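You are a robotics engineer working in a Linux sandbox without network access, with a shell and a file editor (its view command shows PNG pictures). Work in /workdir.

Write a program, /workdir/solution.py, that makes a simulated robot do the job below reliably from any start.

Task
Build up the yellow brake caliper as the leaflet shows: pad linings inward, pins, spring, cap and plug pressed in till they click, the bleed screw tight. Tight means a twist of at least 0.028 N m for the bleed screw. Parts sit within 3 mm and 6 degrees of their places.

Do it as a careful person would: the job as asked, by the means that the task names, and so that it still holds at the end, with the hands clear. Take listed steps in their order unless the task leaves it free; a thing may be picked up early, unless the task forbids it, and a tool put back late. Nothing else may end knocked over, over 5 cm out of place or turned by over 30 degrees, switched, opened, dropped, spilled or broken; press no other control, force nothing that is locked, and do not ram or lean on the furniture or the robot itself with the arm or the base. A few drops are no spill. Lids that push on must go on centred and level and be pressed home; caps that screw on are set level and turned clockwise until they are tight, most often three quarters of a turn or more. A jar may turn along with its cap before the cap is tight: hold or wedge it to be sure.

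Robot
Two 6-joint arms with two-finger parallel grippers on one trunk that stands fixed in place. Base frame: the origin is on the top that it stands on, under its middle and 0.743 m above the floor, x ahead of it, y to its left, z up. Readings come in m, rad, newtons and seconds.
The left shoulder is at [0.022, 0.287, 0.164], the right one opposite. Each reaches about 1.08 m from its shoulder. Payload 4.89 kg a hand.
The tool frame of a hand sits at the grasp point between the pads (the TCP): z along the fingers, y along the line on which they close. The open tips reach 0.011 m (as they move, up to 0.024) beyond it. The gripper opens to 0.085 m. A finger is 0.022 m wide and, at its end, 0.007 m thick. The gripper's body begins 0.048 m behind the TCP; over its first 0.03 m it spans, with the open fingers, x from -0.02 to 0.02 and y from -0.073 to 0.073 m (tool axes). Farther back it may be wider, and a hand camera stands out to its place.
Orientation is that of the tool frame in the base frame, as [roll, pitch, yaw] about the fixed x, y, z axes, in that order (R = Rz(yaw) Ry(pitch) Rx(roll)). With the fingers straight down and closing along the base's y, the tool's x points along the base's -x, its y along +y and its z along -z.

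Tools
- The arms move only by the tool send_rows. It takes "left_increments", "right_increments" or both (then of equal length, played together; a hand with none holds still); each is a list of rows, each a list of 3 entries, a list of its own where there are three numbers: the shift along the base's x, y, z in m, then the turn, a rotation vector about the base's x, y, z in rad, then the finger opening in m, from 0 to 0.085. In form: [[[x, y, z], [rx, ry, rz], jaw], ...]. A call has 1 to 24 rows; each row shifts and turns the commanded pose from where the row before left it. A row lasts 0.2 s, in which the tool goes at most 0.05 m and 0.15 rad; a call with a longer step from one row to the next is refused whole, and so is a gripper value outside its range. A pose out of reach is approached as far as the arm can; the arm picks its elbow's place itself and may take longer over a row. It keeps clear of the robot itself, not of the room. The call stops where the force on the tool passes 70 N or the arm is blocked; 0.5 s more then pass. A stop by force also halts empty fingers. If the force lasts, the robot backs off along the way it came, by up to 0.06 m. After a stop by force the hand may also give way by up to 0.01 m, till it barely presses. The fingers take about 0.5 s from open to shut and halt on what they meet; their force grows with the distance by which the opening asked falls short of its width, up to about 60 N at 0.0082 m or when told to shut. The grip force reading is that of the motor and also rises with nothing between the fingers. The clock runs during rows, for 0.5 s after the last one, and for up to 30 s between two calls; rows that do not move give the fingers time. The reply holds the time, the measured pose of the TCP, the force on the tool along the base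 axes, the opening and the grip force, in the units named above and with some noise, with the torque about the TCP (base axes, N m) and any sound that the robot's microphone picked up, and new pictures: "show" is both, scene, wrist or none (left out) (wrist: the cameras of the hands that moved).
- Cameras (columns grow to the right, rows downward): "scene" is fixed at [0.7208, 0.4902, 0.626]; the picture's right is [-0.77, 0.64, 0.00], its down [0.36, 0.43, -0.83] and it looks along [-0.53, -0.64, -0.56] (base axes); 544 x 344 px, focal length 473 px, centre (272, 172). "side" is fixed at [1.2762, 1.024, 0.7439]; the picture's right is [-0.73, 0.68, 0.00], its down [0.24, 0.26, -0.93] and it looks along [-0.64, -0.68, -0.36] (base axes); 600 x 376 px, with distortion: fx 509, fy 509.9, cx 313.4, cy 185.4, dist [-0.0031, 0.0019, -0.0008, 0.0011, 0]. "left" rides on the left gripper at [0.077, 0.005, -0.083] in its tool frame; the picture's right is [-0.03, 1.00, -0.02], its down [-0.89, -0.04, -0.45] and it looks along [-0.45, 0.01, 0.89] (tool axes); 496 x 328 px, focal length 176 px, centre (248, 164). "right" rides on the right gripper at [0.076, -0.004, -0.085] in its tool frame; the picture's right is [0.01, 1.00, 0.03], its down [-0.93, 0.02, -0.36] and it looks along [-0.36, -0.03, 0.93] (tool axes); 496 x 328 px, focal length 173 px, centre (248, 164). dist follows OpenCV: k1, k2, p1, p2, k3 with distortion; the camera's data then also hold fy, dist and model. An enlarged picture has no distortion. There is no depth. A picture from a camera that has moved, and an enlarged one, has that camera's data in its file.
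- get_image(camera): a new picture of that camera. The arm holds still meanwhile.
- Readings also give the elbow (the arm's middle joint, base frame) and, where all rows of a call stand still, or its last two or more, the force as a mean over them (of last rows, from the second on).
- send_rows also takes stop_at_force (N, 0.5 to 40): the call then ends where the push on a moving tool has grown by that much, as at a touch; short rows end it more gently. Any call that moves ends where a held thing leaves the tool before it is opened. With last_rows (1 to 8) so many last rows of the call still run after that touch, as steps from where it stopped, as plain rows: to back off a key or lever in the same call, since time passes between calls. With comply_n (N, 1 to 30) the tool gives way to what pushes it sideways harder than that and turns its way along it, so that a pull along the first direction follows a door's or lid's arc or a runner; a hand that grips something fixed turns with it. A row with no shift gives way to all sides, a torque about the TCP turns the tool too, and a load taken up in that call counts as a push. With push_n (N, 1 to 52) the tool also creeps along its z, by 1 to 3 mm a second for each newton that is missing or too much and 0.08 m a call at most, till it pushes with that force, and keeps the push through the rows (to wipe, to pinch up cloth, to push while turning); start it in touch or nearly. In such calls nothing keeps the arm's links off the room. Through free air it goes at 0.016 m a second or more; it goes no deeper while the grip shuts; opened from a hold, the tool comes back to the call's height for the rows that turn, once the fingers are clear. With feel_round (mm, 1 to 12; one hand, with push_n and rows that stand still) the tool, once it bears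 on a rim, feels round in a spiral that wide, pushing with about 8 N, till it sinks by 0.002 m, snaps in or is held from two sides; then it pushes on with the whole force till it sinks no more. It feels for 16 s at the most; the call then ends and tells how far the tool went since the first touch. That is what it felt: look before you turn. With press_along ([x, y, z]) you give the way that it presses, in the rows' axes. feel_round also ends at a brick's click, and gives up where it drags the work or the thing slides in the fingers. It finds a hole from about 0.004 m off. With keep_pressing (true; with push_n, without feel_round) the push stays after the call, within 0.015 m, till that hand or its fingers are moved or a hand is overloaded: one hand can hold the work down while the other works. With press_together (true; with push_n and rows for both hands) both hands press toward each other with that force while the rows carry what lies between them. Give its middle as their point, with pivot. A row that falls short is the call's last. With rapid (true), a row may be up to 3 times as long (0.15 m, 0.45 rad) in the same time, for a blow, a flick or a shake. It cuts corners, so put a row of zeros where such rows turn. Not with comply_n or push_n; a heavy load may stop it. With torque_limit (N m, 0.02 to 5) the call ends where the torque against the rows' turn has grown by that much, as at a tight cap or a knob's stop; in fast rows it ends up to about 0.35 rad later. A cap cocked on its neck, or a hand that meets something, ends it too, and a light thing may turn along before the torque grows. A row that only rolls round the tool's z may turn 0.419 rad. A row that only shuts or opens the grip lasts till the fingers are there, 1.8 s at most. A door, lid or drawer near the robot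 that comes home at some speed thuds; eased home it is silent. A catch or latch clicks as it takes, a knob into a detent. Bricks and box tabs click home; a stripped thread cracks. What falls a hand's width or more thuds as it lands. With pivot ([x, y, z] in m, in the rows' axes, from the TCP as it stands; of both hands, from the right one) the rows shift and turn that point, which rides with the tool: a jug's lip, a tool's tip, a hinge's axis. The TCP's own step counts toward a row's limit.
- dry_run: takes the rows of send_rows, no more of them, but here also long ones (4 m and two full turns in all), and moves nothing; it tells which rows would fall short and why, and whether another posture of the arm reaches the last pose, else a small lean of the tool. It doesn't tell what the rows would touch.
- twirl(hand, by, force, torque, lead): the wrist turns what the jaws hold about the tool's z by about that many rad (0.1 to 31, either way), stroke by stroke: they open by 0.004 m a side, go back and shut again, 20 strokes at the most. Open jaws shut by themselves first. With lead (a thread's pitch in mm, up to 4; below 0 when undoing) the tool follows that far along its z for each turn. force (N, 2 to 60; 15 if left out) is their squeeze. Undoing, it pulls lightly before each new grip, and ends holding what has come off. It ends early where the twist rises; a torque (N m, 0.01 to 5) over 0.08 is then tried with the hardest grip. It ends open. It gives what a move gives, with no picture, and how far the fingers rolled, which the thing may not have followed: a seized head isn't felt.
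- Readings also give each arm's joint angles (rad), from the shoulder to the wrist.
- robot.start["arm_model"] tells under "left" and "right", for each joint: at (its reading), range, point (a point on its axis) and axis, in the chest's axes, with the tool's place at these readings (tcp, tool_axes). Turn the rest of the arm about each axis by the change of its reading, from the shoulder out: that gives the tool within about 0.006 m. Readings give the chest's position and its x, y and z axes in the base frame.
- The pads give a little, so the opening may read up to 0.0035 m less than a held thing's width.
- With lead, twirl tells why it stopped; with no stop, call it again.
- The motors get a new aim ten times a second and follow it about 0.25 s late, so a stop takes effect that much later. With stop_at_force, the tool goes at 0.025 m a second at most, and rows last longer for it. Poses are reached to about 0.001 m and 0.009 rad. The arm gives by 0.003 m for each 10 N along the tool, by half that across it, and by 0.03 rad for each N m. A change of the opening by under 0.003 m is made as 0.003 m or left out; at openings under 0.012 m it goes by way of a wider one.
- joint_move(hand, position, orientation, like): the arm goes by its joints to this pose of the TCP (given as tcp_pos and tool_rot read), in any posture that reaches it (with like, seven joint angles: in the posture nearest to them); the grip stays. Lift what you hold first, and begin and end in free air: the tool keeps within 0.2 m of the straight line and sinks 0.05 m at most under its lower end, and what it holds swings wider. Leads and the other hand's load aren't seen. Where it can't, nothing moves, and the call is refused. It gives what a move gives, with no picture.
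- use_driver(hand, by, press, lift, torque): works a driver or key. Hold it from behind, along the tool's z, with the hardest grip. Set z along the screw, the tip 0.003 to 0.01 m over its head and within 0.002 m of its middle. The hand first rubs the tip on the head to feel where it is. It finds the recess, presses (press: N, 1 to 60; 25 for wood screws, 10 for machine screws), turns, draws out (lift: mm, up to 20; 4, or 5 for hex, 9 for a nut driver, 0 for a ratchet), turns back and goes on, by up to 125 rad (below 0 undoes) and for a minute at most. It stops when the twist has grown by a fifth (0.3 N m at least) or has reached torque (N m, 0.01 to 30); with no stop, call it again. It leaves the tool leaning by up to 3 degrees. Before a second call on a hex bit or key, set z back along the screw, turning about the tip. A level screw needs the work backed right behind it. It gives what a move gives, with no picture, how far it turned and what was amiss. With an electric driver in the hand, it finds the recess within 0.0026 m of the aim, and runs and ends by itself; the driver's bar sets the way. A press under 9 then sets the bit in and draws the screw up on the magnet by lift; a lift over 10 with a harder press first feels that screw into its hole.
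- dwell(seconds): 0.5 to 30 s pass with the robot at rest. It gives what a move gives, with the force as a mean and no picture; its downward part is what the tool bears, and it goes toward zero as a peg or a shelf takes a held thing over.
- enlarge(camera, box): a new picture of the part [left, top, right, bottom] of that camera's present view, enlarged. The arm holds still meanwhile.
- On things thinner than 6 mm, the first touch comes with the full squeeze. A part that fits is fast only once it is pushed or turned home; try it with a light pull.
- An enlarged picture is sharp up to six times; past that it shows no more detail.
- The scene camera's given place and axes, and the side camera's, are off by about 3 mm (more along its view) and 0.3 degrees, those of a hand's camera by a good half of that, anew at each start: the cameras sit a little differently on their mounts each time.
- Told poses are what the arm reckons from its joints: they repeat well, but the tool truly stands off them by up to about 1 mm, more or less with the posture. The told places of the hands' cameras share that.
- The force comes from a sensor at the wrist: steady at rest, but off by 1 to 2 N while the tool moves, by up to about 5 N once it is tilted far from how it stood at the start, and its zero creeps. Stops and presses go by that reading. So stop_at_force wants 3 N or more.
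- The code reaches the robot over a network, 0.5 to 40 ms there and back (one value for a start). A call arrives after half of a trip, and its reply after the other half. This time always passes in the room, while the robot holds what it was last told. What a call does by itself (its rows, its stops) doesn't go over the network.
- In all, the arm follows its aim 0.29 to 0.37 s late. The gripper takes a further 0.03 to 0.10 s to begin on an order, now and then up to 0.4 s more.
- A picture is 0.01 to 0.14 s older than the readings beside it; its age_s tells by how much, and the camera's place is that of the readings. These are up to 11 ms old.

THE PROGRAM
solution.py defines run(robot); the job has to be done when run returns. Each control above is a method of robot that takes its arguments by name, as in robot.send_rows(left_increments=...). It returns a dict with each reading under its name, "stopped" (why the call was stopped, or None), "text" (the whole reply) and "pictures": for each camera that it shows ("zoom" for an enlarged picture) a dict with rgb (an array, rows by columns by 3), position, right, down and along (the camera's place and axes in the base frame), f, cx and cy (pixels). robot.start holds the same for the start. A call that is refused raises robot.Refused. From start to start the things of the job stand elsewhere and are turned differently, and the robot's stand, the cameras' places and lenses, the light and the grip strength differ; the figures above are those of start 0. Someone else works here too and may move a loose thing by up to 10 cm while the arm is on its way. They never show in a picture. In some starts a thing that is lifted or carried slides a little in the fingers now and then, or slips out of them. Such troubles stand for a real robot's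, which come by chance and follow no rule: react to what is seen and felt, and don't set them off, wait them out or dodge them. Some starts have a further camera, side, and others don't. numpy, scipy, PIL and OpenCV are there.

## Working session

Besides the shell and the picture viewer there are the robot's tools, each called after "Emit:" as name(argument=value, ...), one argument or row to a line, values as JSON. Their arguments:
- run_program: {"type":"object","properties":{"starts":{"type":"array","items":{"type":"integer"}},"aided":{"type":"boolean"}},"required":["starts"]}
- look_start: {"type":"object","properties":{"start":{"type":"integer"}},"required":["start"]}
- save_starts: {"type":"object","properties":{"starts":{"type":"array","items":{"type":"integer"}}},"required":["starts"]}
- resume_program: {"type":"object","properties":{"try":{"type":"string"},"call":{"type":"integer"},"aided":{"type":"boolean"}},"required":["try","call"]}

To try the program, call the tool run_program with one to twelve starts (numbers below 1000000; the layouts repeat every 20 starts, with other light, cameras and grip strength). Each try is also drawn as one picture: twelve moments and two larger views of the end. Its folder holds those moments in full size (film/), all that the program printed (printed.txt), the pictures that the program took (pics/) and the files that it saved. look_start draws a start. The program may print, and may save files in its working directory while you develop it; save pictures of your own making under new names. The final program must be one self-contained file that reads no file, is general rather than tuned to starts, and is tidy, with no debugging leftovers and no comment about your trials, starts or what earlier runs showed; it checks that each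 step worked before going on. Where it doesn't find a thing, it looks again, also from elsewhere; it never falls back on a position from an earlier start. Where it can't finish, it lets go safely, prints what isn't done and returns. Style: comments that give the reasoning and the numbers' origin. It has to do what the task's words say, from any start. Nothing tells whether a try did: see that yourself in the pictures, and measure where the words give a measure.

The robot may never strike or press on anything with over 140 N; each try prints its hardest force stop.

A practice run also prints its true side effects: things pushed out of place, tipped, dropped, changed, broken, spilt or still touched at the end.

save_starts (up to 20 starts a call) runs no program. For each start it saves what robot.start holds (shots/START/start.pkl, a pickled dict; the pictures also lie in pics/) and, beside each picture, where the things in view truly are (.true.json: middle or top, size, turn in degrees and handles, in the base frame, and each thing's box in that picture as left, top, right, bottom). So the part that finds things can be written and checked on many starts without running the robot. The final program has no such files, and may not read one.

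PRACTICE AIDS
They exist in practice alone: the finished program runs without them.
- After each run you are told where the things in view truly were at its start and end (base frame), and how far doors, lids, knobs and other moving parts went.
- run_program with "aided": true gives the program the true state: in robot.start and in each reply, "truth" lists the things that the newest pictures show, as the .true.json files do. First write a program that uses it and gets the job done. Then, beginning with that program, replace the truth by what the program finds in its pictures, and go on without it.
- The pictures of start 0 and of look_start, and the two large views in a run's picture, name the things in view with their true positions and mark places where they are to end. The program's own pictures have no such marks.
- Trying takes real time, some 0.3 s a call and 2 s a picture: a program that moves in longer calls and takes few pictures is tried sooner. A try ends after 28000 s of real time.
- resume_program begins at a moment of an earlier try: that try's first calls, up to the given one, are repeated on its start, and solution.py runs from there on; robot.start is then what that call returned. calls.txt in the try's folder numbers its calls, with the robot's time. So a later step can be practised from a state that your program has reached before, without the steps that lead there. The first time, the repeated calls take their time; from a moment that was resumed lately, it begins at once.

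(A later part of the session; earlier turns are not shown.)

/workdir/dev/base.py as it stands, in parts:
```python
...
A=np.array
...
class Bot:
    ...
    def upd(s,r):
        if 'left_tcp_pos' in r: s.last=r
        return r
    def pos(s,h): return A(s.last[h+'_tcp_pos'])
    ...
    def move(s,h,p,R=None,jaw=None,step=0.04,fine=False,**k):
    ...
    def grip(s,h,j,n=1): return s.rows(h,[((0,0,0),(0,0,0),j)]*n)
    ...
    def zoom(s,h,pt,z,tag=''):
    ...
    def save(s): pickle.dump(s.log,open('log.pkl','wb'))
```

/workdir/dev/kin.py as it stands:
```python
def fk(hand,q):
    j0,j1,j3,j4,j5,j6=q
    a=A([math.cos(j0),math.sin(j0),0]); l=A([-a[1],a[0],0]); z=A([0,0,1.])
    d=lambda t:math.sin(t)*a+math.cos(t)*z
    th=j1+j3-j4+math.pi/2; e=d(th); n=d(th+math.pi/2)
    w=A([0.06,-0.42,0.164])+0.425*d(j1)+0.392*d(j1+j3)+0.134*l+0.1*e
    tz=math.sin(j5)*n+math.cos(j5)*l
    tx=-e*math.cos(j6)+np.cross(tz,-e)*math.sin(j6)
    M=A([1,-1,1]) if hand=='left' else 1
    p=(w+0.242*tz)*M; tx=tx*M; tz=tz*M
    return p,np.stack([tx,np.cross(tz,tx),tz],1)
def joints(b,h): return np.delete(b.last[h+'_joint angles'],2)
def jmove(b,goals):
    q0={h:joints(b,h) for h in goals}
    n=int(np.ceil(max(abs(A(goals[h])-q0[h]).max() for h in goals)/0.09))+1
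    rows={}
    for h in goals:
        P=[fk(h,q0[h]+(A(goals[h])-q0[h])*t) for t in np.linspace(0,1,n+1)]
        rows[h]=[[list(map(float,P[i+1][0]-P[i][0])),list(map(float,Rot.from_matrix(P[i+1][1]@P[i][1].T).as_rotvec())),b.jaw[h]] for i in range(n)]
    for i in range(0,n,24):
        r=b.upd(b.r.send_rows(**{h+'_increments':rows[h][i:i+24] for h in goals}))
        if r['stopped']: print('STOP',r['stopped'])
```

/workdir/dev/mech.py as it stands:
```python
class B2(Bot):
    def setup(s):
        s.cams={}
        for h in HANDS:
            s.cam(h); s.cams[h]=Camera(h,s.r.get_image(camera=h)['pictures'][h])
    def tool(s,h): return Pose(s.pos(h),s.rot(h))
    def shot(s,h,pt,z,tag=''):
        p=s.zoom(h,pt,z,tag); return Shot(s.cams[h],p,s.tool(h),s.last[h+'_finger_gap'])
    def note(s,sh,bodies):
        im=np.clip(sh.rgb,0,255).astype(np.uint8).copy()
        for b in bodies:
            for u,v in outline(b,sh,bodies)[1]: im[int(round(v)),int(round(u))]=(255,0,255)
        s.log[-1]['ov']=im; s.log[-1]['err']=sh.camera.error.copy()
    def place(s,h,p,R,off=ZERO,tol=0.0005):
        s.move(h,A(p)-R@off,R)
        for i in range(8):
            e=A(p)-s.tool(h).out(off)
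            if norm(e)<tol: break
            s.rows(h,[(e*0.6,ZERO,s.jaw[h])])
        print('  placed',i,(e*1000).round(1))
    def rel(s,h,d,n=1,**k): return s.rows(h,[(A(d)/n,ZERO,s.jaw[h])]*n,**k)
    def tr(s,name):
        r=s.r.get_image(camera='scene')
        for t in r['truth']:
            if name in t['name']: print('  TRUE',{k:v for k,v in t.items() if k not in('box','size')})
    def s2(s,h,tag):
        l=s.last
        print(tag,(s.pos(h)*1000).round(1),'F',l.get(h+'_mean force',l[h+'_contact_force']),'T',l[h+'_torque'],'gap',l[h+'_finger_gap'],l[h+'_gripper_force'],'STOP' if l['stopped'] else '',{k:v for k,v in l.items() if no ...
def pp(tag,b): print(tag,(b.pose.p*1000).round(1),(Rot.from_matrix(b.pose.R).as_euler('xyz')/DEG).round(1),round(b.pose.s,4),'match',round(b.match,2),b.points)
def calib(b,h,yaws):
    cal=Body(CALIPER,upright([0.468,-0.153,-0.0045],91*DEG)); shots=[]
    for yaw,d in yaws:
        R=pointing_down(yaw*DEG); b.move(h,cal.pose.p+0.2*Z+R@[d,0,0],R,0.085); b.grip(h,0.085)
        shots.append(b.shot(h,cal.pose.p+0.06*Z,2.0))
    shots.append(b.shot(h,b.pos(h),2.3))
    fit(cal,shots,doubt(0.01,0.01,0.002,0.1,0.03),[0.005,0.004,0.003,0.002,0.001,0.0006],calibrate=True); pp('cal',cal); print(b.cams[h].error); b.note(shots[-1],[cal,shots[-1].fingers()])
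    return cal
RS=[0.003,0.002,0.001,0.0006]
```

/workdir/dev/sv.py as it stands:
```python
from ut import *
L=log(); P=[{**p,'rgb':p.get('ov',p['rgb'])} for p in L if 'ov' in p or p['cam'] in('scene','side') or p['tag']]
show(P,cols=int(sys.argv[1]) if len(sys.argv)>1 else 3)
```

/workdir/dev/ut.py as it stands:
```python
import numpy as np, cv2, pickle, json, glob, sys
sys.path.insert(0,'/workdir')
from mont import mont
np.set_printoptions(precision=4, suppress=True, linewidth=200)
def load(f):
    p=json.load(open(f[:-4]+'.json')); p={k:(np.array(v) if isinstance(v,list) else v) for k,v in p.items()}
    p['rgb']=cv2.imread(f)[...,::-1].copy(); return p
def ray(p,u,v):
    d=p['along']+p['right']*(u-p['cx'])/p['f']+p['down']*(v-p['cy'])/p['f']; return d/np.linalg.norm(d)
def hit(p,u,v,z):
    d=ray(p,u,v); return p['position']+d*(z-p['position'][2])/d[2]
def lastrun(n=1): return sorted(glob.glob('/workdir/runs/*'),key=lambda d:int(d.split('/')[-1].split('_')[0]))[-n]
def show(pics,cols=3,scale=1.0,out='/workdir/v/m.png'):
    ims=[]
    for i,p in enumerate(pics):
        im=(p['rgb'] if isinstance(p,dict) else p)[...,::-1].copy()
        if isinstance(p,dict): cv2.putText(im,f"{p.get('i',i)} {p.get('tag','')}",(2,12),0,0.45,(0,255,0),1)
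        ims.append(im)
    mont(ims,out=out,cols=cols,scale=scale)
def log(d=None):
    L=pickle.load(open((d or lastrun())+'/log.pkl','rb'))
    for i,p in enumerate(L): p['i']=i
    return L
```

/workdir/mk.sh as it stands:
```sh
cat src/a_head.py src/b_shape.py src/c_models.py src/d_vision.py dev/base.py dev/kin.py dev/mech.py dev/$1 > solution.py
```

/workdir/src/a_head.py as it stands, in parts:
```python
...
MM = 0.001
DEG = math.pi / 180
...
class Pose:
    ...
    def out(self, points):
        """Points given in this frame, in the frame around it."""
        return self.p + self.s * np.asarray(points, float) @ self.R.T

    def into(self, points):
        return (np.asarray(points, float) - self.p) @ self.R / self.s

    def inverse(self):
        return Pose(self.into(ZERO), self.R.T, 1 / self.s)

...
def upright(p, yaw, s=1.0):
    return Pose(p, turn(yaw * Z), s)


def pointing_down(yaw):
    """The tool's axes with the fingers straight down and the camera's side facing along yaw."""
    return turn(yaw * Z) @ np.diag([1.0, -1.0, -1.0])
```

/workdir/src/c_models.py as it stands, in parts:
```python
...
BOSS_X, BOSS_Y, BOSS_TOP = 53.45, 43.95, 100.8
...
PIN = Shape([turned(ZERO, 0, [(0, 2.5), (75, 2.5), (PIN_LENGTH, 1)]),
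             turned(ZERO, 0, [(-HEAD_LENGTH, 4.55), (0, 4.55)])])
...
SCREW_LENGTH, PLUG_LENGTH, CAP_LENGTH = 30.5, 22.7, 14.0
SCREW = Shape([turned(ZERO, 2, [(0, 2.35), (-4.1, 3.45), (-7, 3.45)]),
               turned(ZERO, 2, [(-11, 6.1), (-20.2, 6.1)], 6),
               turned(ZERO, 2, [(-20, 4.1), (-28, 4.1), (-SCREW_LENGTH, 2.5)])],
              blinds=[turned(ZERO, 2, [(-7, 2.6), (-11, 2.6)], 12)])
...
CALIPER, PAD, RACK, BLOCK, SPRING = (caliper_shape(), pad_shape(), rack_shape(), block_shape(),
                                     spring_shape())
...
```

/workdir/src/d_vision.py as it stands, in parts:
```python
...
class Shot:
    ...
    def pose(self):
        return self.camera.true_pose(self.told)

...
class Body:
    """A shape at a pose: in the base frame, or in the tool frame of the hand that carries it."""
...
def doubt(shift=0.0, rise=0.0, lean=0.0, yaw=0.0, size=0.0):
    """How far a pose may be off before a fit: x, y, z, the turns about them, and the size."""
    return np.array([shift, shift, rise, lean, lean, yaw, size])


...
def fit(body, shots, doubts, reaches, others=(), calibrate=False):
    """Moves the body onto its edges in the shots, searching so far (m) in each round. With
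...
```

View /workdir/v/m.png

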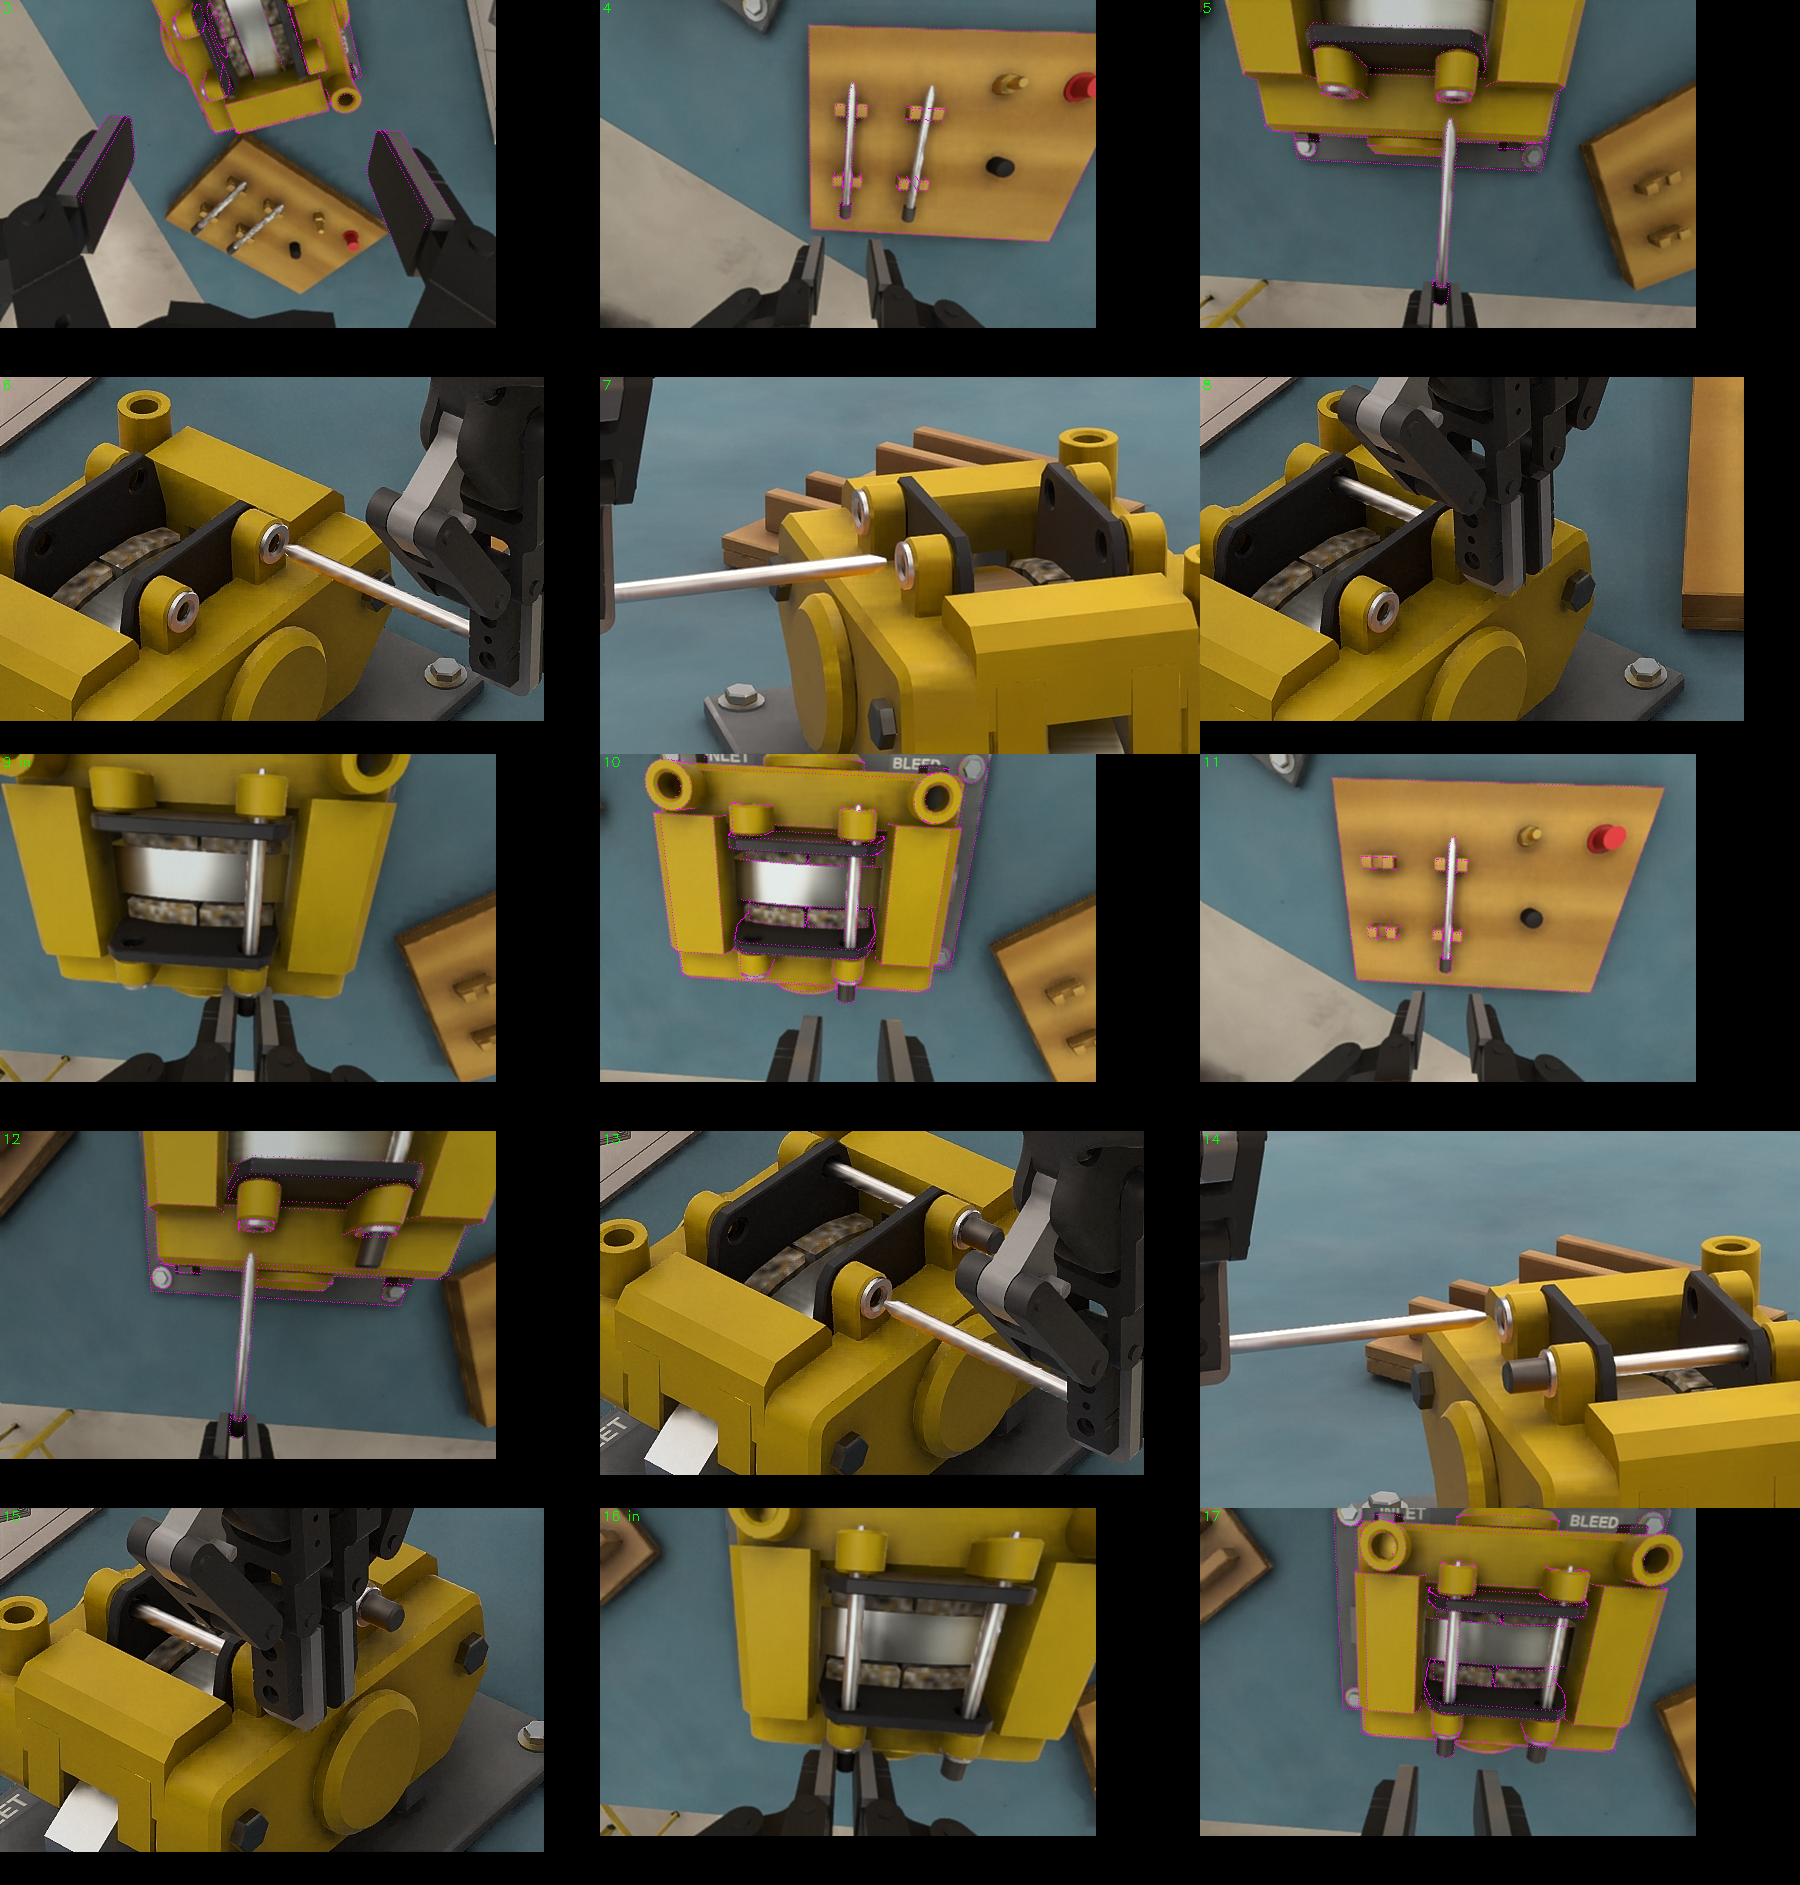

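```bash
cd /workdir && tail -2 runs/010_start2/calls.txt && cat > dev/e7.py <<'E'
def run(robot):
    b=B2(robot); b.setup(); h='right'
    b.move('left',[0.5,0.35,0.35]); b.move(h,[0.46,-0.25,0.33])
    cal=calib(b,h,[(120,0),(200,-0.06),(290,0)])
    pads=[Body(PAD,cal.pose@upright(MM*A([0,side*23.3,103.3]),0 if side>0 else math.pi)) for side in(1,-1)]
    sp=Body(SPRING,upright([0.376,-0.259,-0.0045],113*DEG))
    R=pointing_down(sp.pose.yaw+math.pi/2)
    at=lambda:sp.pose.p+(0.0243+0.012)*Z
    b.move(h,at()+0.16*Z,R,0.035); b.move(h,at()+0.07*Z,R,0.035)
    sh=b.shot(h,sp.pose.p,3); fit(sp,[sh],doubt(0.003,0.0005,0.0,0.05),RS); pp('spring',sp); b.note(sh,[sp])
    b.place(h,at(),R); b.grip(h,0.0); b.s2(h,'gripped')
    held=Body(SPRING,b.tool(h).inverse()@sp.pose,h); pp('exp',held)
    b.rel(h,0.03*Z,3); b.s2(h,'lift'); b.rel(h,0.11*Z,3)
    seat=lambda:cal.pose@upright(MM*A([0,0,91.5]),0)
    T=seat()@held.pose.inverse()
    b.move(h,T.p+0.05*Z,T.R); b.zoom('scene',b.pos(h)-0.04*Z,6); b.zoom('side',b.pos(h)-0.04*Z,6)
    b.move(h,T.p+0.025*Z,T.R)
    sh=b.shot(h,b.pos(h)-0.04*Z,2.5)
    fit(held,[sh],A([0.003,0.0005,0.003,0.02,0.05,0.02,0]),RS); pp('held',held)
    fit(cal,[sh],doubt(0.001,0.001,0,0.005),RS[1:],[held]+pads); pp('cal',cal); b.note(sh,[held,cal])
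    T=seat()@held.pose.inverse()
    b.place(h,seat().p+0.01*Z,T.R,held.pose.p)
    for i in range(12):
        r=b.rel(h,-0.002*Z,1); b.s2(h,'in %.1f'%(cal.pose.into(b.tool(h).out(held.pose.p))[2]*1000))
        if r['stopped'] or r[h+'_contact_force'][2]>40: break
    b.grip(h,0.03); b.s2(h,'open'); b.rel(h,0.06*Z,4)
    sp.pose=seat(); sh=b.shot(h,seat().p,3); fit(sp,[sh],doubt(0.003,0.001,0.0,0.05),RS,[cal]+pads); pp('sp',Body(PIN,cal.pose.inverse()@sp.pose)); print(sp.match); b.note(sh,[sp,cal])
    b.tr('pad spring'); b.zoom('scene',seat().p,6)
    b.move(h,[0.4,-0.45,0.3],pointing_down(200*DEG))
    b.save()
E
sh mk.sh e7.py
```

```text
194 181.3 s get_image
195 183.9 s send_rows
```

Emit:
resume_program(
  try="010_start2",
  call=195,
  aided=true,
)

```text
start 2: the program ran to its end; ended at 237 s after 66 calls; force stops 2, the hardest at 75 N; side effects: none; picture: runs/011_start2/film.png
truly, at the start (base frame, m): caliper pad middle [0.452, -0.355, 0.044], turned 127.0 degrees; caliper pad middle [0.399, -0.395, 0.044], turned 127.0 degrees; pad pin middle [0.564, 0.041, 0.026], turned 125.0 degrees; pad pin middle [0.537, 0.08, 0.026], turned 125.0 degrees; pad spring middle [0.376, -0.259, 0.008], turned 113.0 degrees; bleed screw middle [0.47, 0.092, 0.019], turned 55.0 degrees; dust cap middle [0.506, 0.131, 0.021], turned 46.0 degrees; inlet plug middle [0.443, 0.131, 0.016], turned 153.0 degrees; small parts block middle [0.519, 0.097, 0.011], turned 125.0 degrees; leaflet middle [0.175, -0.053, 0.12], turned 88.0 degrees; pad rack middle [0.426, -0.375, 0.009], turned 127.0 degrees
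truly, at the end (base frame, m): caliper pad middle [0.45, -0.153, 0.063], turned 91.0 degrees; caliper pad middle [0.487, -0.152, 0.063], turned -89.0 degrees; pad pin middle [0.555, -0.172, -0.001], turned -9.0 degrees; pad pin middle [0.537, 0.08, 0.026], turned 125.0 degrees; pad spring middle [0.468, -0.152, 0.1], turned 91.0 degrees; bleed screw middle [0.47, 0.092, 0.019], turned 55.0 degrees; dust cap middle [0.506, 0.131, 0.021], turned 46.0 degrees; inlet plug middle [0.443, 0.131, 0.016], turned 153.0 degrees; pad rack middle [0.426, -0.375, 0.009], turned 127.0 degrees; small parts block middle [0.519, 0.097, 0.011], turned 125.0 degrees
376.  -259.7   -4.9] [ -0.    0.  113.1] 1.0 match 0.89 801
  placed 7 [ 1.1 -0.4  0.8]
gripped [ 376.5 -259.4   31.9] F [0.15, -0.48, 0.4] T [0.07, 0.03, 0.02] gap 0.0173 96.1  {'stops so far': '2, the hardest at 75 N'}
exp [ 0.7  0.  36.8] [-179.8    0.1   90.1] 1.0 match 0.0 0
lift [ 376.  -259.6   62.2] F [0.3, -0.6, -0.5] T [0.09, 0.04, 0.01] gap 0.0173 95.5  {'stops so far': '2, the hardest at 75 N'}
held [ 0.7  0.1 36.7] [-179.9    0.2   89.8] 1.0 match 0.92 813
cal [ 467.6 -152.6   -4.2] [-0.   0.  91.1] 0.9979 match 0.69 972
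  placed 7 [0.1 0.7 0.1]
in 99.3 [ 468.5 -151.8  131.6] F [0.1, -0.4, -0.1] T [0.05, 0.0, 0.01] gap 0.0173 95.6  {'stops so far': '2, the hardest at 75 N'}
in 97.1 [ 468.5 -151.8  129.4] F [0.1, -0.4, -0.2] T [0.05, 0.01, 0.03] gap 0.0173 95.7  {'stops so far': '2, the hardest at 75 N'}
in 95.0 [ 468.3 -152.   127.3] F [-0.2, -0.6, 0.3] T [0.09, -0.05, 0.03] gap 0.0173 95.8  {'stops so far': '2, the hardest at 75 N'}
in 93.2 [ 468.2 -152.1  125.5] F [0.0, -0.7, -0.2] T [0.06, -0.03, 0.02] gap 0.0173 95.7  {'stops so far': '2, the hardest at 75 N'}
in 92.4 [ 468.2 -152.4  124.7] F [-0.7, -0.6, 3.6] T [0.04, -0.03, 0.02] gap 0.0173 95.4  {'stops so far': '2, the hardest at 75 N'}
in 92.3 [ 468.5 -152.4  124.6] F [-1.3, -1.4, 7.8] T [0.05, -0.01, 0.02] gap 0.0173 96.0  {'stops so far': '2, the hardest at 75 N'}
in 91.2 [ 468.3 -152.5  123.5] F [-4.7, -2.6, 10.2] T [-0.05, 0.06, 0.03] gap 0.0173 95.5  {'heard': 'snap', 'stops so far': '2, the hardest at 75 N'}
in 91.2 [ 468.3 -152.5  123.5] F [-4.5, -1.8, 15.6] T [-0.03, 0.04, 0.02] gap 0.0173 95.8  {'stops so far': '2, the hardest at 75 N'}
in 91.2 [ 468.3 -152.5  123.5] F [-5.4, -2.3, 20.6] T [-0.03, 0.14, 0.02] gap 0.0173 95.5  {'stops so far': '2, the hardest at 75 N'}
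in 91.2 [ 468.3 -152.5  123.5] F [-6.8, -2.8, 25.6] T [-0.05, 0.16, 0.02] gap 0.0173 95.5  {'stops so far': '2, the hardest at 75 N'}
in 91.2 [ 468.3 -152.5  123.5] F [-8.0, -3.4, 30.6] T [-0.04, 0.22, 0.03] gap 0.0173 95.9  {'stops so far': '2, the hardest at 75 N'}
in 91.2 [ 468.3 -152.5  123.5] F [-9.5, -3.7, 35.5] T [-0.08, 0.21, 0.03] gap 0.0173 95.2  {'stops so far': '2, the hardest at 75 N'}
open [ 468.2 -152.6  123.4] F [-0.06, -0.17, 0.35] T [0.03, 0.02, 0.02] gap 0.0305 0.2  {'stops so far': '2, the hardest at 75 N'}
sp [-0.3 -0.1 91.6] [ 0.   0.  -0.2] 1.0 match 0.0 0
0.9188709704624128
  TRUE {'name': 'pad spring', 'centre': [0.468, -0.152, 0.1], 'yaw': 91.0, 'tilt': 0, 'foot_top_z': [0.087, 0.113]}
```

```bash
cd /workdir && cat runs/011_start2/printed.txt | cut -c1-150 | head -22; tail -1 runs/011_start2/calls.txt; cd dev && python3 sv.py 4
```

```text
cal [ 467.9 -152.8   -4.3] [-0.   0.  91.1] 0.9979 match 0.6 6277
[-0.0026 -0.001   0.0006  0.0003 -0.0013 -0.002 ]
spring [ 376.  -259.7   -4.9] [ -0.    0.  113.1] 1.0 match 0.89 801
  placed 7 [ 1.1 -0.4  0.8]
gripped [ 376.5 -259.4   31.9] F [0.15, -0.48, 0.4] T [0.07, 0.03, 0.02] gap 0.0173 96.1  {'stops so far': '2, the hardest at 75 N'}
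exp [ 0.7  0.  36.8] [-179.8    0.1   90.1] 1.0 match 0.0 0
lift [ 376.  -259.6   62.2] F [0.3, -0.6, -0.5] T [0.09, 0.04, 0.01] gap 0.0173 95.5  {'stops so far': '2, the hardest at 75 N'}
held [ 0.7  0.1 36.7] [-179.9    0.2   89.8] 1.0 match 0.92 813
cal [ 467.6 -152.6   -4.2] [-0.   0.  91.1] 0.9979 match 0.69 972
  placed 7 [0.1 0.7 0.1]
in 99.3 [ 468.5 -151.8  131.6] F [0.1, -0.4, -0.1] T [0.05, 0.0, 0.01] gap 0.0173 95.6  {'stops so far': '2, the hardest at 75 N'}
in 97.1 [ 468.5 -151.8  129.4] F [0.1, -0.4, -0.2] T [0.05, 0.01, 0.03] gap 0.0173 95.7  {'stops so far': '2, the hardest at 75 N'}
in 95.0 [ 468.3 -152.   127.3] F [-0.2, -0.6, 0.3] T [0.09, -0.05, 0.03] gap 0.0173 95.8  {'stops so far': '2, the hardest at 75 N'}
in 93.2 [ 468.2 -152.1  125.5] F [0.0, -0.7, -0.2] T [0.06, -0.03, 0.02] gap 0.0173 95.7  {'stops so far': '2, the hardest at 75 N'}
in 92.4 [ 468.2 -152.4  124.7] F [-0.7, -0.6, 3.6] T [0.04, -0.03, 0.02] gap 0.0173 95.4  {'stops so far': '2, the hardest at 75 N'}
in 92.3 [ 468.5 -152.4  124.6] F [-1.3, -1.4, 7.8] T [0.05, -0.01, 0.02] gap 0.0173 96.0  {'stops so far': '2, the hardest at 75 N'}
in 91.2 [ 468.3 -152.5  123.5] F [-4.7, -2.6, 10.2] T [-0.05, 0.06, 0.03] gap 0.0173 95.5  {'heard': 'snap', 'stops so far': '2, the hardest at 75 N'}
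in 91.2 [ 468.3 -152.5  123.5] F [-4.5, -1.8, 15.6] T [-0.03, 0.04, 0.02] gap 0.0173 95.8  {'stops so far': '2, the hardest at 75 N'}
in 91.2 [ 468.3 -152.5  123.5] F [-5.4, -2.3, 20.6] T [-0.03, 0.14, 0.02] gap 0.0173 95.5  {'stops so far': '2, the hardest at 75 N'}
in 91.2 [ 468.3 -152.5  123.5] F [-6.8, -2.8, 25.6] T [-0.05, 0.16, 0.02] gap 0.0173 95.5  {'stops so far': '2, the hardest at 75 N'}
in 91.2 [ 468.3 -152.5  123.5] F [-8.0, -3.4, 30.6] T [-0.04, 0.22, 0.03] gap 0.0173 95.9  {'stops so far': '2, the hardest at 75 N'}
in 91.2 [ 468.3 -152.5  123.5] F [-9.5, -3.7, 35.5] T [-0.08, 0.21, 0.03] gap 0.0173 95.2  {'stops so far': '2, the hardest at 75 N'}
261 236.5 s send_rows
```

View /workdir/v/m.png

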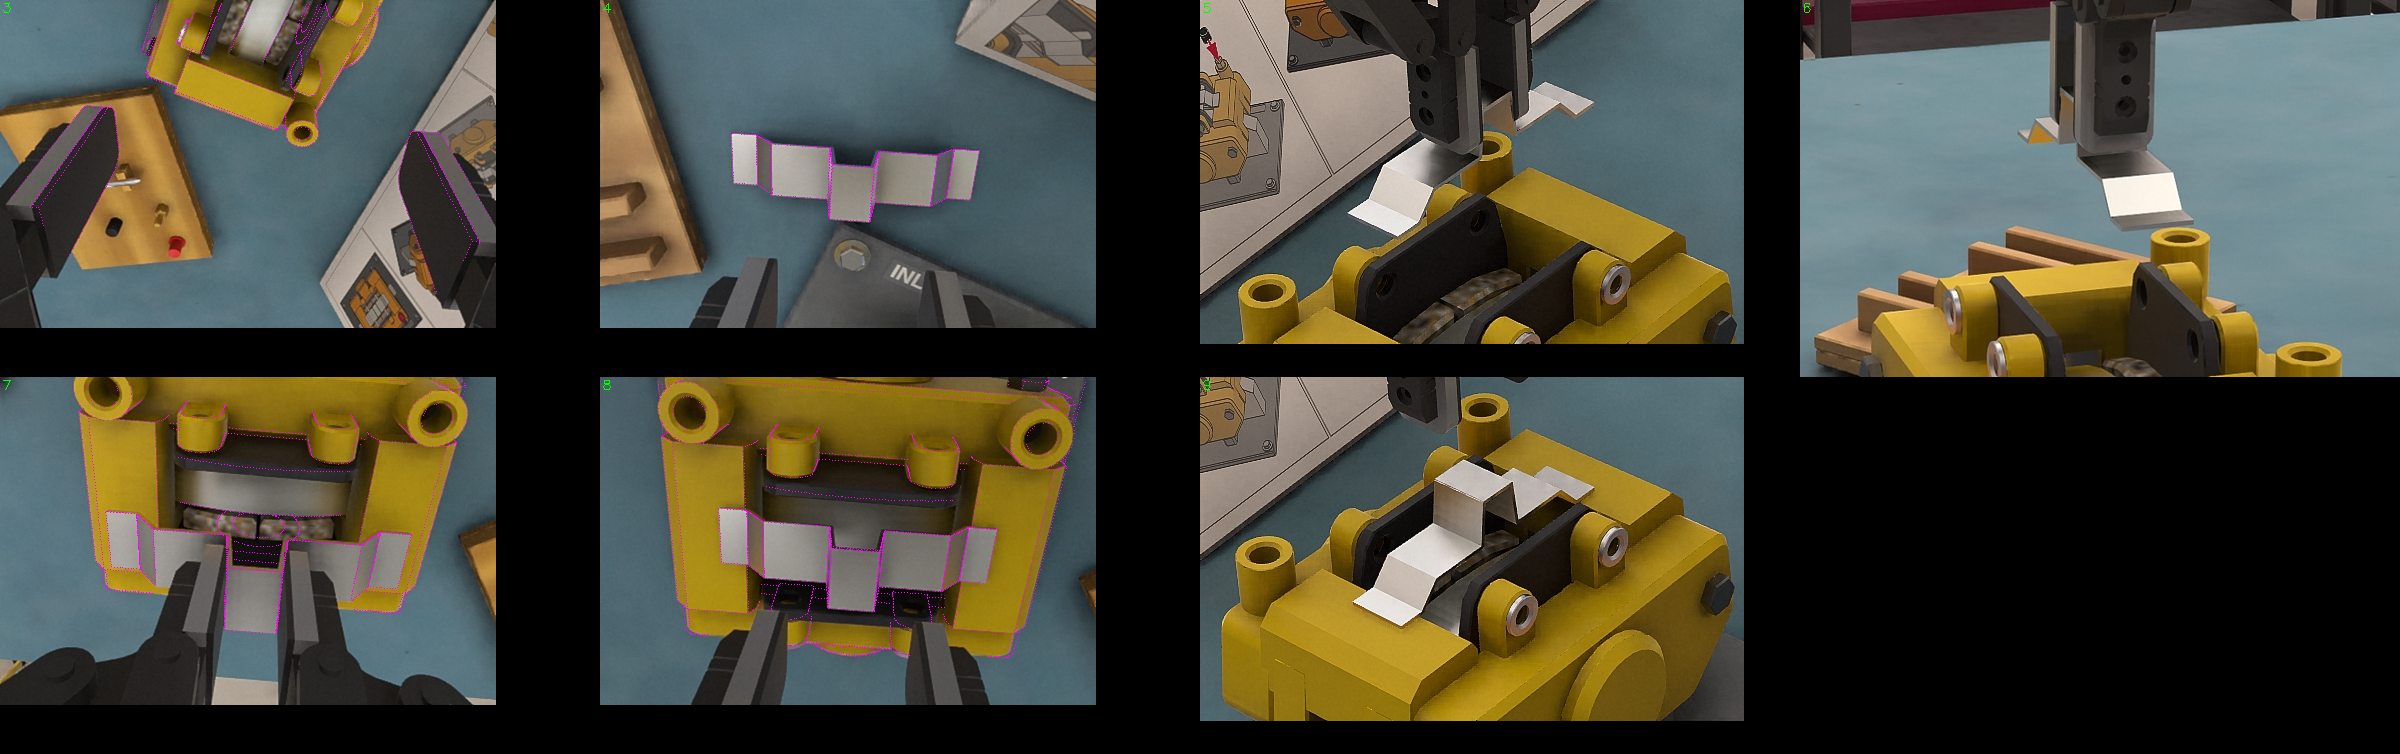

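```bash
cd /workdir && cat > dev/e8.py <<'E'
def run(robot):
    b=B2(robot); b.setup(); h='left'
    b.move('right',[0.4,-0.45,0.35]); b.move(h,[0.52,0.1,0.33])
    cal=calib(b,h,[(80,0),(150,-0.06),(250,0)])
    block=Body(BLOCK,upright([0.519,0.0962,-0.0045],124.5*DEG))
    screw=Body(SCREW,block.pose@upright(MM*A([24,42.7,38.6]),(55-124.5)*DEG))
    R=pointing_down(175*DEG)
    at=lambda:screw.pose.p+(0.0243-0.018)*Z
    b.move(h,at()+0.16*Z,R,0.025); b.move(h,at()+0.03*Z,R,0.025)
    sh=b.shot(h,screw.pose.p-0.01*Z,6); fit(screw,[sh],doubt(0.003,0.0003,0,0.2),RS,[block]); pp('screw',screw); b.note(sh,[screw,block])
    R=pointing_down(screw.pose.yaw+120*DEG)
    b.place(h,at(),R); b.grip(h,0.0); b.s2(h,'gripped')
    held=Body(SCREW,b.tool(h).inverse()@screw.pose,h); pp('exp',held)
    b.rel(h,0.03*Z,3); b.s2(h,'lift'); b.rel(h,0.11*Z,3)
    seat=lambda:cal.pose.out(MM*A([BOSS_X,BOSS_Y,BOSS_TOP]))
    R=pointing_down(150*DEG); tip=A([0,0,-SCREW_LENGTH*MM])
    b.move(h,seat()+0.07*Z,R); b.place(h,seat()+0.012*Z,R,held.pose.out(tip),0.002)
    b.zoom('scene',seat()+0.02*Z,6); b.zoom('side',seat()+0.02*Z,6)
    sh=b.shot(h,seat()+0.02*Z,5)
    fit(held,[sh],A([0.003,0.0005,0.001,0.02,0.05,0.02,0]),RS); pp('held',held)
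    fit(cal,[sh],doubt(0.001,0.0003,0,0.005),RS[1:],[held]); pp('cal',cal); b.note(sh,[held,cal])
    b.place(h,seat()+0.003*Z,R,held.pose.out(tip))
    dep=lambda:(b.tool(h).out(held.pose.out(tip))-seat())[2]*1000
    for i in range(10):
        r=b.rel(h,-0.002*Z,1); b.s2(h,'in %.1f'%dep())
        if r['stopped'] or r[h+'_contact_force'][2]>4: break
    b.zoom('scene',seat()+0.02*Z,6)
    for i in range(8):
        r=b.upd(robot.twirl(hand=h,by=4,force=20,torque=0.045,lead=1.0)); b.s2(h,'tw %.1f'%dep())
        print([l for l in r['text'].split('\n') if not l.startswith(('left_','right','chest','clock'))])
        if r['stopped']: break
    b.jaw[h]=r[h+'_finger_gap']
    b.zoom('scene',seat()+0.02*Z,6)
    b.rel(h,0.04*Z,4)
    screw.pose=upright(seat()+0.022*Z,0)
    sh=b.shot(h,seat()+0.01*Z,6); fit(screw,[sh],doubt(0.0002,0.003,0,0.5),RS,[cal]); pp('screw',Body(PIN,cal.pose.inverse()@screw.pose)); b.note(sh,[screw,cal])
    b.tr('bleed'); b.zoom('scene',seat(),6)
    b.save()
E
sh mk.sh e8.py
```

```text
(no output)
```

Emit:
run_program(
  starts=[2],
  aided=true,
)

```text
start 2: the program ran to its end; ended at 194 s after 56 calls; force stops 0; side effects: none; picture: runs/012_start2/film.png
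truly, at the start (base frame, m): caliper pad middle [0.452, -0.355, 0.044], turned 127.0 degrees; caliper pad middle [0.399, -0.395, 0.044], turned 127.0 degrees; pad pin middle [0.564, 0.041, 0.026], turned 125.0 degrees; pad pin middle [0.537, 0.08, 0.026], turned 125.0 degrees; pad spring middle [0.376, -0.259, 0.008], turned 113.0 degrees; bleed screw middle [0.47, 0.092, 0.019], turned 55.0 degrees; dust cap middle [0.506, 0.131, 0.021], turned 46.0 degrees; inlet plug middle [0.443, 0.131, 0.016], turned 153.0 degrees; small parts block middle [0.519, 0.097, 0.011], turned 125.0 degrees; leaflet middle [0.175, -0.053, 0.12], turned 88.0 degrees; pad rack middle [0.426, -0.375, 0.009], turned 127.0 degrees
truly, at the end (base frame, m): caliper pad middle [0.452, -0.355, 0.044], turned 127.0 degrees; caliper pad middle [0.399, -0.395, 0.044], turned 127.0 degrees; pad pin middle [0.564, 0.041, 0.026], turned 125.0 degrees; pad pin middle [0.537, 0.08, 0.026], turned 125.0 degrees; pad spring middle [0.376, -0.259, 0.008], turned 113.0 degrees; bleed screw middle [0.423, -0.1, 0.103], turned 5.0 degrees; dust cap middle [0.506, 0.131, 0.021], turned 46.0 degrees; inlet plug middle [0.443, 0.131, 0.016], turned 153.0 degrees; leaflet middle [0.206, -0.065, 0.12], turned 96.0 degrees; small parts block middle [0.519, 0.097, 0.011], turned 125.0 degrees; pad rack middle [0.426, -0.375, 0.009], turned 127.0 degrees
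0.0013  0.0013 -0.0027]
screw [470.2  91.7  34.1] [ 0.   0.  55.2] 1.0 match 0.78 184
  placed 0 [ 0.3 -0.1 -0.3]
gripped [470.   91.7  40.8] F [0.11, 0.14, 0.36] T [-0.01, 0.07, 0.03] gap 0.0105 95.5  
exp [-0.2  0.   6.7] [-179.9   -0.1  119.9] 1.0 match 0.0 0
lift [470.5  91.7  71. ] F [-0.1, -0.2, -0.7] T [0.04, -0.01, -0.02] gap 0.0105 95.8  
  placed 0 [-0.9 -0.3  0. ]
held [-0.3  0.1  6.6] [-179.2   -0.2  120. ] 1.0 match 0.5 217
cal [ 468.3 -152.4   -4.2] [-0.1 -0.  91.1] 0.9985 match 0.59 1235
  placed 7 [-0.5  0.2 -0.2]
in 0.9 [423.5 -99.5 134.4] F [0.3, 0.0, -0.5] T [0.0, 0.06, 0.02] gap 0.0105 96.0  
in -1.1 [423.3 -99.3 132.4] F [0.4, 0.0, 0.2] T [0.0, 0.07, 0.02] gap 0.0105 95.8  
in -3.9 [ 422.9 -100.   129.6] F [0.6, -0.5, -3.0] T [-0.06, 0.03, 0.01] gap 0.0105 95.6  
in -3.9 [ 422.9 -100.   129.6] F [-0.2, 0.5, 2.3] T [-0.03, 0.07, 0.02] gap 0.0105 95.6  
in -3.9 [ 422.9 -100.   129.6] F [-1.3, 1.4, 6.9] T [0.01, 0.04, 0.01] gap 0.0105 96.0  
tw -3.8 [ 423.2 -100.2  129.7] F [0.3, 0.53, -0.8] T [-0.1, 0.07, 0.01] gap 0.016 0.5  {'fingers rolled': 3.997, 'strokes': 3}
['fingers rolled: 3.997', 'strokes: 3']
tw -4.6 [423.5 -99.7 128.9] F [0.34, -0.15, -0.3] T [0.04, 0.05, 0.01] gap 0.016 0.4  {'fingers rolled': 3.997, 'strokes': 3}
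['fingers rolled: 3.997', 'strokes: 3']
tw -5.7 [ 423.8 -100.   127.8] F [-0.08, 0.29, -0.26] T [-0.04, 0.0, 0.02] gap 0.016 0.1  {'fingers rolled': 3.997, 'strokes': 2}
['fingers rolled: 3.997', 'strokes: 2']
tw -6.9 [ 423.4 -100.6  126.6] F [0.42, -0.03, -0.1] T [-0.04, 0.08, 0.0] gap 0.016 0.0  {'fingers rolled': 3.997, 'strokes': 3}
['fingers rolled: 3.997', 'strokes: 3']
tw -7.4 [ 423.1 -100.   126.1] F [0.12, 0.03, -0.72] T [0.04, 0.04, 0.02] gap 0.016 0.1  {'fingers rolled': 3.997, 'strokes': 3}
['fingers rolled: 3.997', 'strokes: 3']
tw -8.1 [ 422.8 -100.2  125.3] F [0.01, 0.09, -0.64] T [-0.01, 0.07, 0.03] gap 0.016 0.2  {'fingers rolled': 3.997, 'strokes': 3}
['fingers rolled: 3.997', 'strokes: 3']
tw -9.2 [ 422.8 -100.2  124.3] F [0.35, -0.21, -1.11] T [0.07, 0.05, 0.01] gap 0.016 0.2  {'fingers rolled': 3.997, 'strokes': 2}
['fingers rolled: 3.997', 'strokes: 2']
tw -9.8 [422.1 -99.9 123.6] F [0.05, 0.07, -0.4] T [0.0, 0.05, 0.03] gap 0.016 0.1  {'fingers rolled': 3.997, 'strokes': 3}
['fingers rolled: 3.997', 'strokes: 3']
screw [ 53.5  43.9 122.1] [ -0.    0.1 -85.4] 1.0015 match 0.0 0
  TRUE {'name': 'bleed screw', 'centre': [0.423, -0.1, 0.103], 'yaw': 5.0, 'tilt': 0, 'foot_top_z': [0.087, 0.118]}
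```

```bash
cd /workdir && cat runs/012_start2/printed.txt | cut -c1-330 | head -32; tail -1 runs/012_start2/calls.txt; cd dev && python3 sv.py 4
```

```text
cal [ 467.9 -152.5   -4.4] [-0.1 -0.  91.1] 0.9985 match 0.7 5864
[-0.0009 -0.0007 -0.0028  0.0013  0.0013 -0.0027]
screw [470.2  91.7  34.1] [ 0.   0.  55.2] 1.0 match 0.78 184
  placed 0 [ 0.3 -0.1 -0.3]
gripped [470.   91.7  40.8] F [0.11, 0.14, 0.36] T [-0.01, 0.07, 0.03] gap 0.0105 95.5  
exp [-0.2  0.   6.7] [-179.9   -0.1  119.9] 1.0 match 0.0 0
lift [470.5  91.7  71. ] F [-0.1, -0.2, -0.7] T [0.04, -0.01, -0.02] gap 0.0105 95.8  
  placed 0 [-0.9 -0.3  0. ]
held [-0.3  0.1  6.6] [-179.2   -0.2  120. ] 1.0 match 0.5 217
cal [ 468.3 -152.4   -4.2] [-0.1 -0.  91.1] 0.9985 match 0.59 1235
  placed 7 [-0.5  0.2 -0.2]
in 0.9 [423.5 -99.5 134.4] F [0.3, 0.0, -0.5] T [0.0, 0.06, 0.02] gap 0.0105 96.0  
in -1.1 [423.3 -99.3 132.4] F [0.4, 0.0, 0.2] T [0.0, 0.07, 0.02] gap 0.0105 95.8  
in -3.9 [ 422.9 -100.   129.6] F [0.6, -0.5, -3.0] T [-0.06, 0.03, 0.01] gap 0.0105 95.6  
in -3.9 [ 422.9 -100.   129.6] F [-0.2, 0.5, 2.3] T [-0.03, 0.07, 0.02] gap 0.0105 95.6  
in -3.9 [ 422.9 -100.   129.6] F [-1.3, 1.4, 6.9] T [0.01, 0.04, 0.01] gap 0.0105 96.0  
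tw -3.8 [ 423.2 -100.2  129.7] F [0.3, 0.53, -0.8] T [-0.1, 0.07, 0.01] gap 0.016 0.5  {'fingers rolled': 3.997, 'strokes': 3}
['fingers rolled: 3.997', 'strokes: 3']
tw -4.6 [423.5 -99.7 128.9] F [0.34, -0.15, -0.3] T [0.04, 0.05, 0.01] gap 0.016 0.4  {'fingers rolled': 3.997, 'strokes': 3}
['fingers rolled: 3.997', 'strokes: 3']
tw -5.7 [ 423.8 -100.   127.8] F [-0.08, 0.29, -0.26] T [-0.04, 0.0, 0.02] gap 0.016 0.1  {'fingers rolled': 3.997, 'strokes': 2}
['fingers rolled: 3.997', 'strokes: 2']
tw -6.9 [ 423.4 -100.6  126.6] F [0.42, -0.03, -0.1] T [-0.04, 0.08, 0.0] gap 0.016 0.0  {'fingers rolled': 3.997, 'strokes': 3}
['fingers rolled: 3.997', 'strokes: 3']
tw -7.4 [ 423.1 -100.   126.1] F [0.12, 0.03, -0.72] T [0.04, 0.04, 0.02] gap 0.016 0.1  {'fingers rolled': 3.997, 'strokes': 3}
['fingers rolled: 3.997', 'strokes: 3']
tw -8.1 [ 422.8 -100.2  125.3] F [0.01, 0.09, -0.64] T [-0.01, 0.07, 0.03] gap 0.016 0.2  {'fingers rolled': 3.997, 'strokes': 3}
['fingers rolled: 3.997', 'strokes: 3']
tw -9.2 [ 422.8 -100.2  124.3] F [0.35, -0.21, -1.11] T [0.07, 0.05, 0.01] gap 0.016 0.2  {'fingers rolled': 3.997, 'strokes': 2}
['fingers rolled: 3.997', 'strokes: 2']
tw -9.8 [422.1 -99.9 123.6] F [0.05, 0.07, -0.4] T [0.0, 0.05, 0.03] gap 0.016 0.1  {'fingers rolled': 3.997, 'strokes': 3}
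['fingers rolled: 3.997', 'strokes: 3']
56 194.2 s enlarge
```

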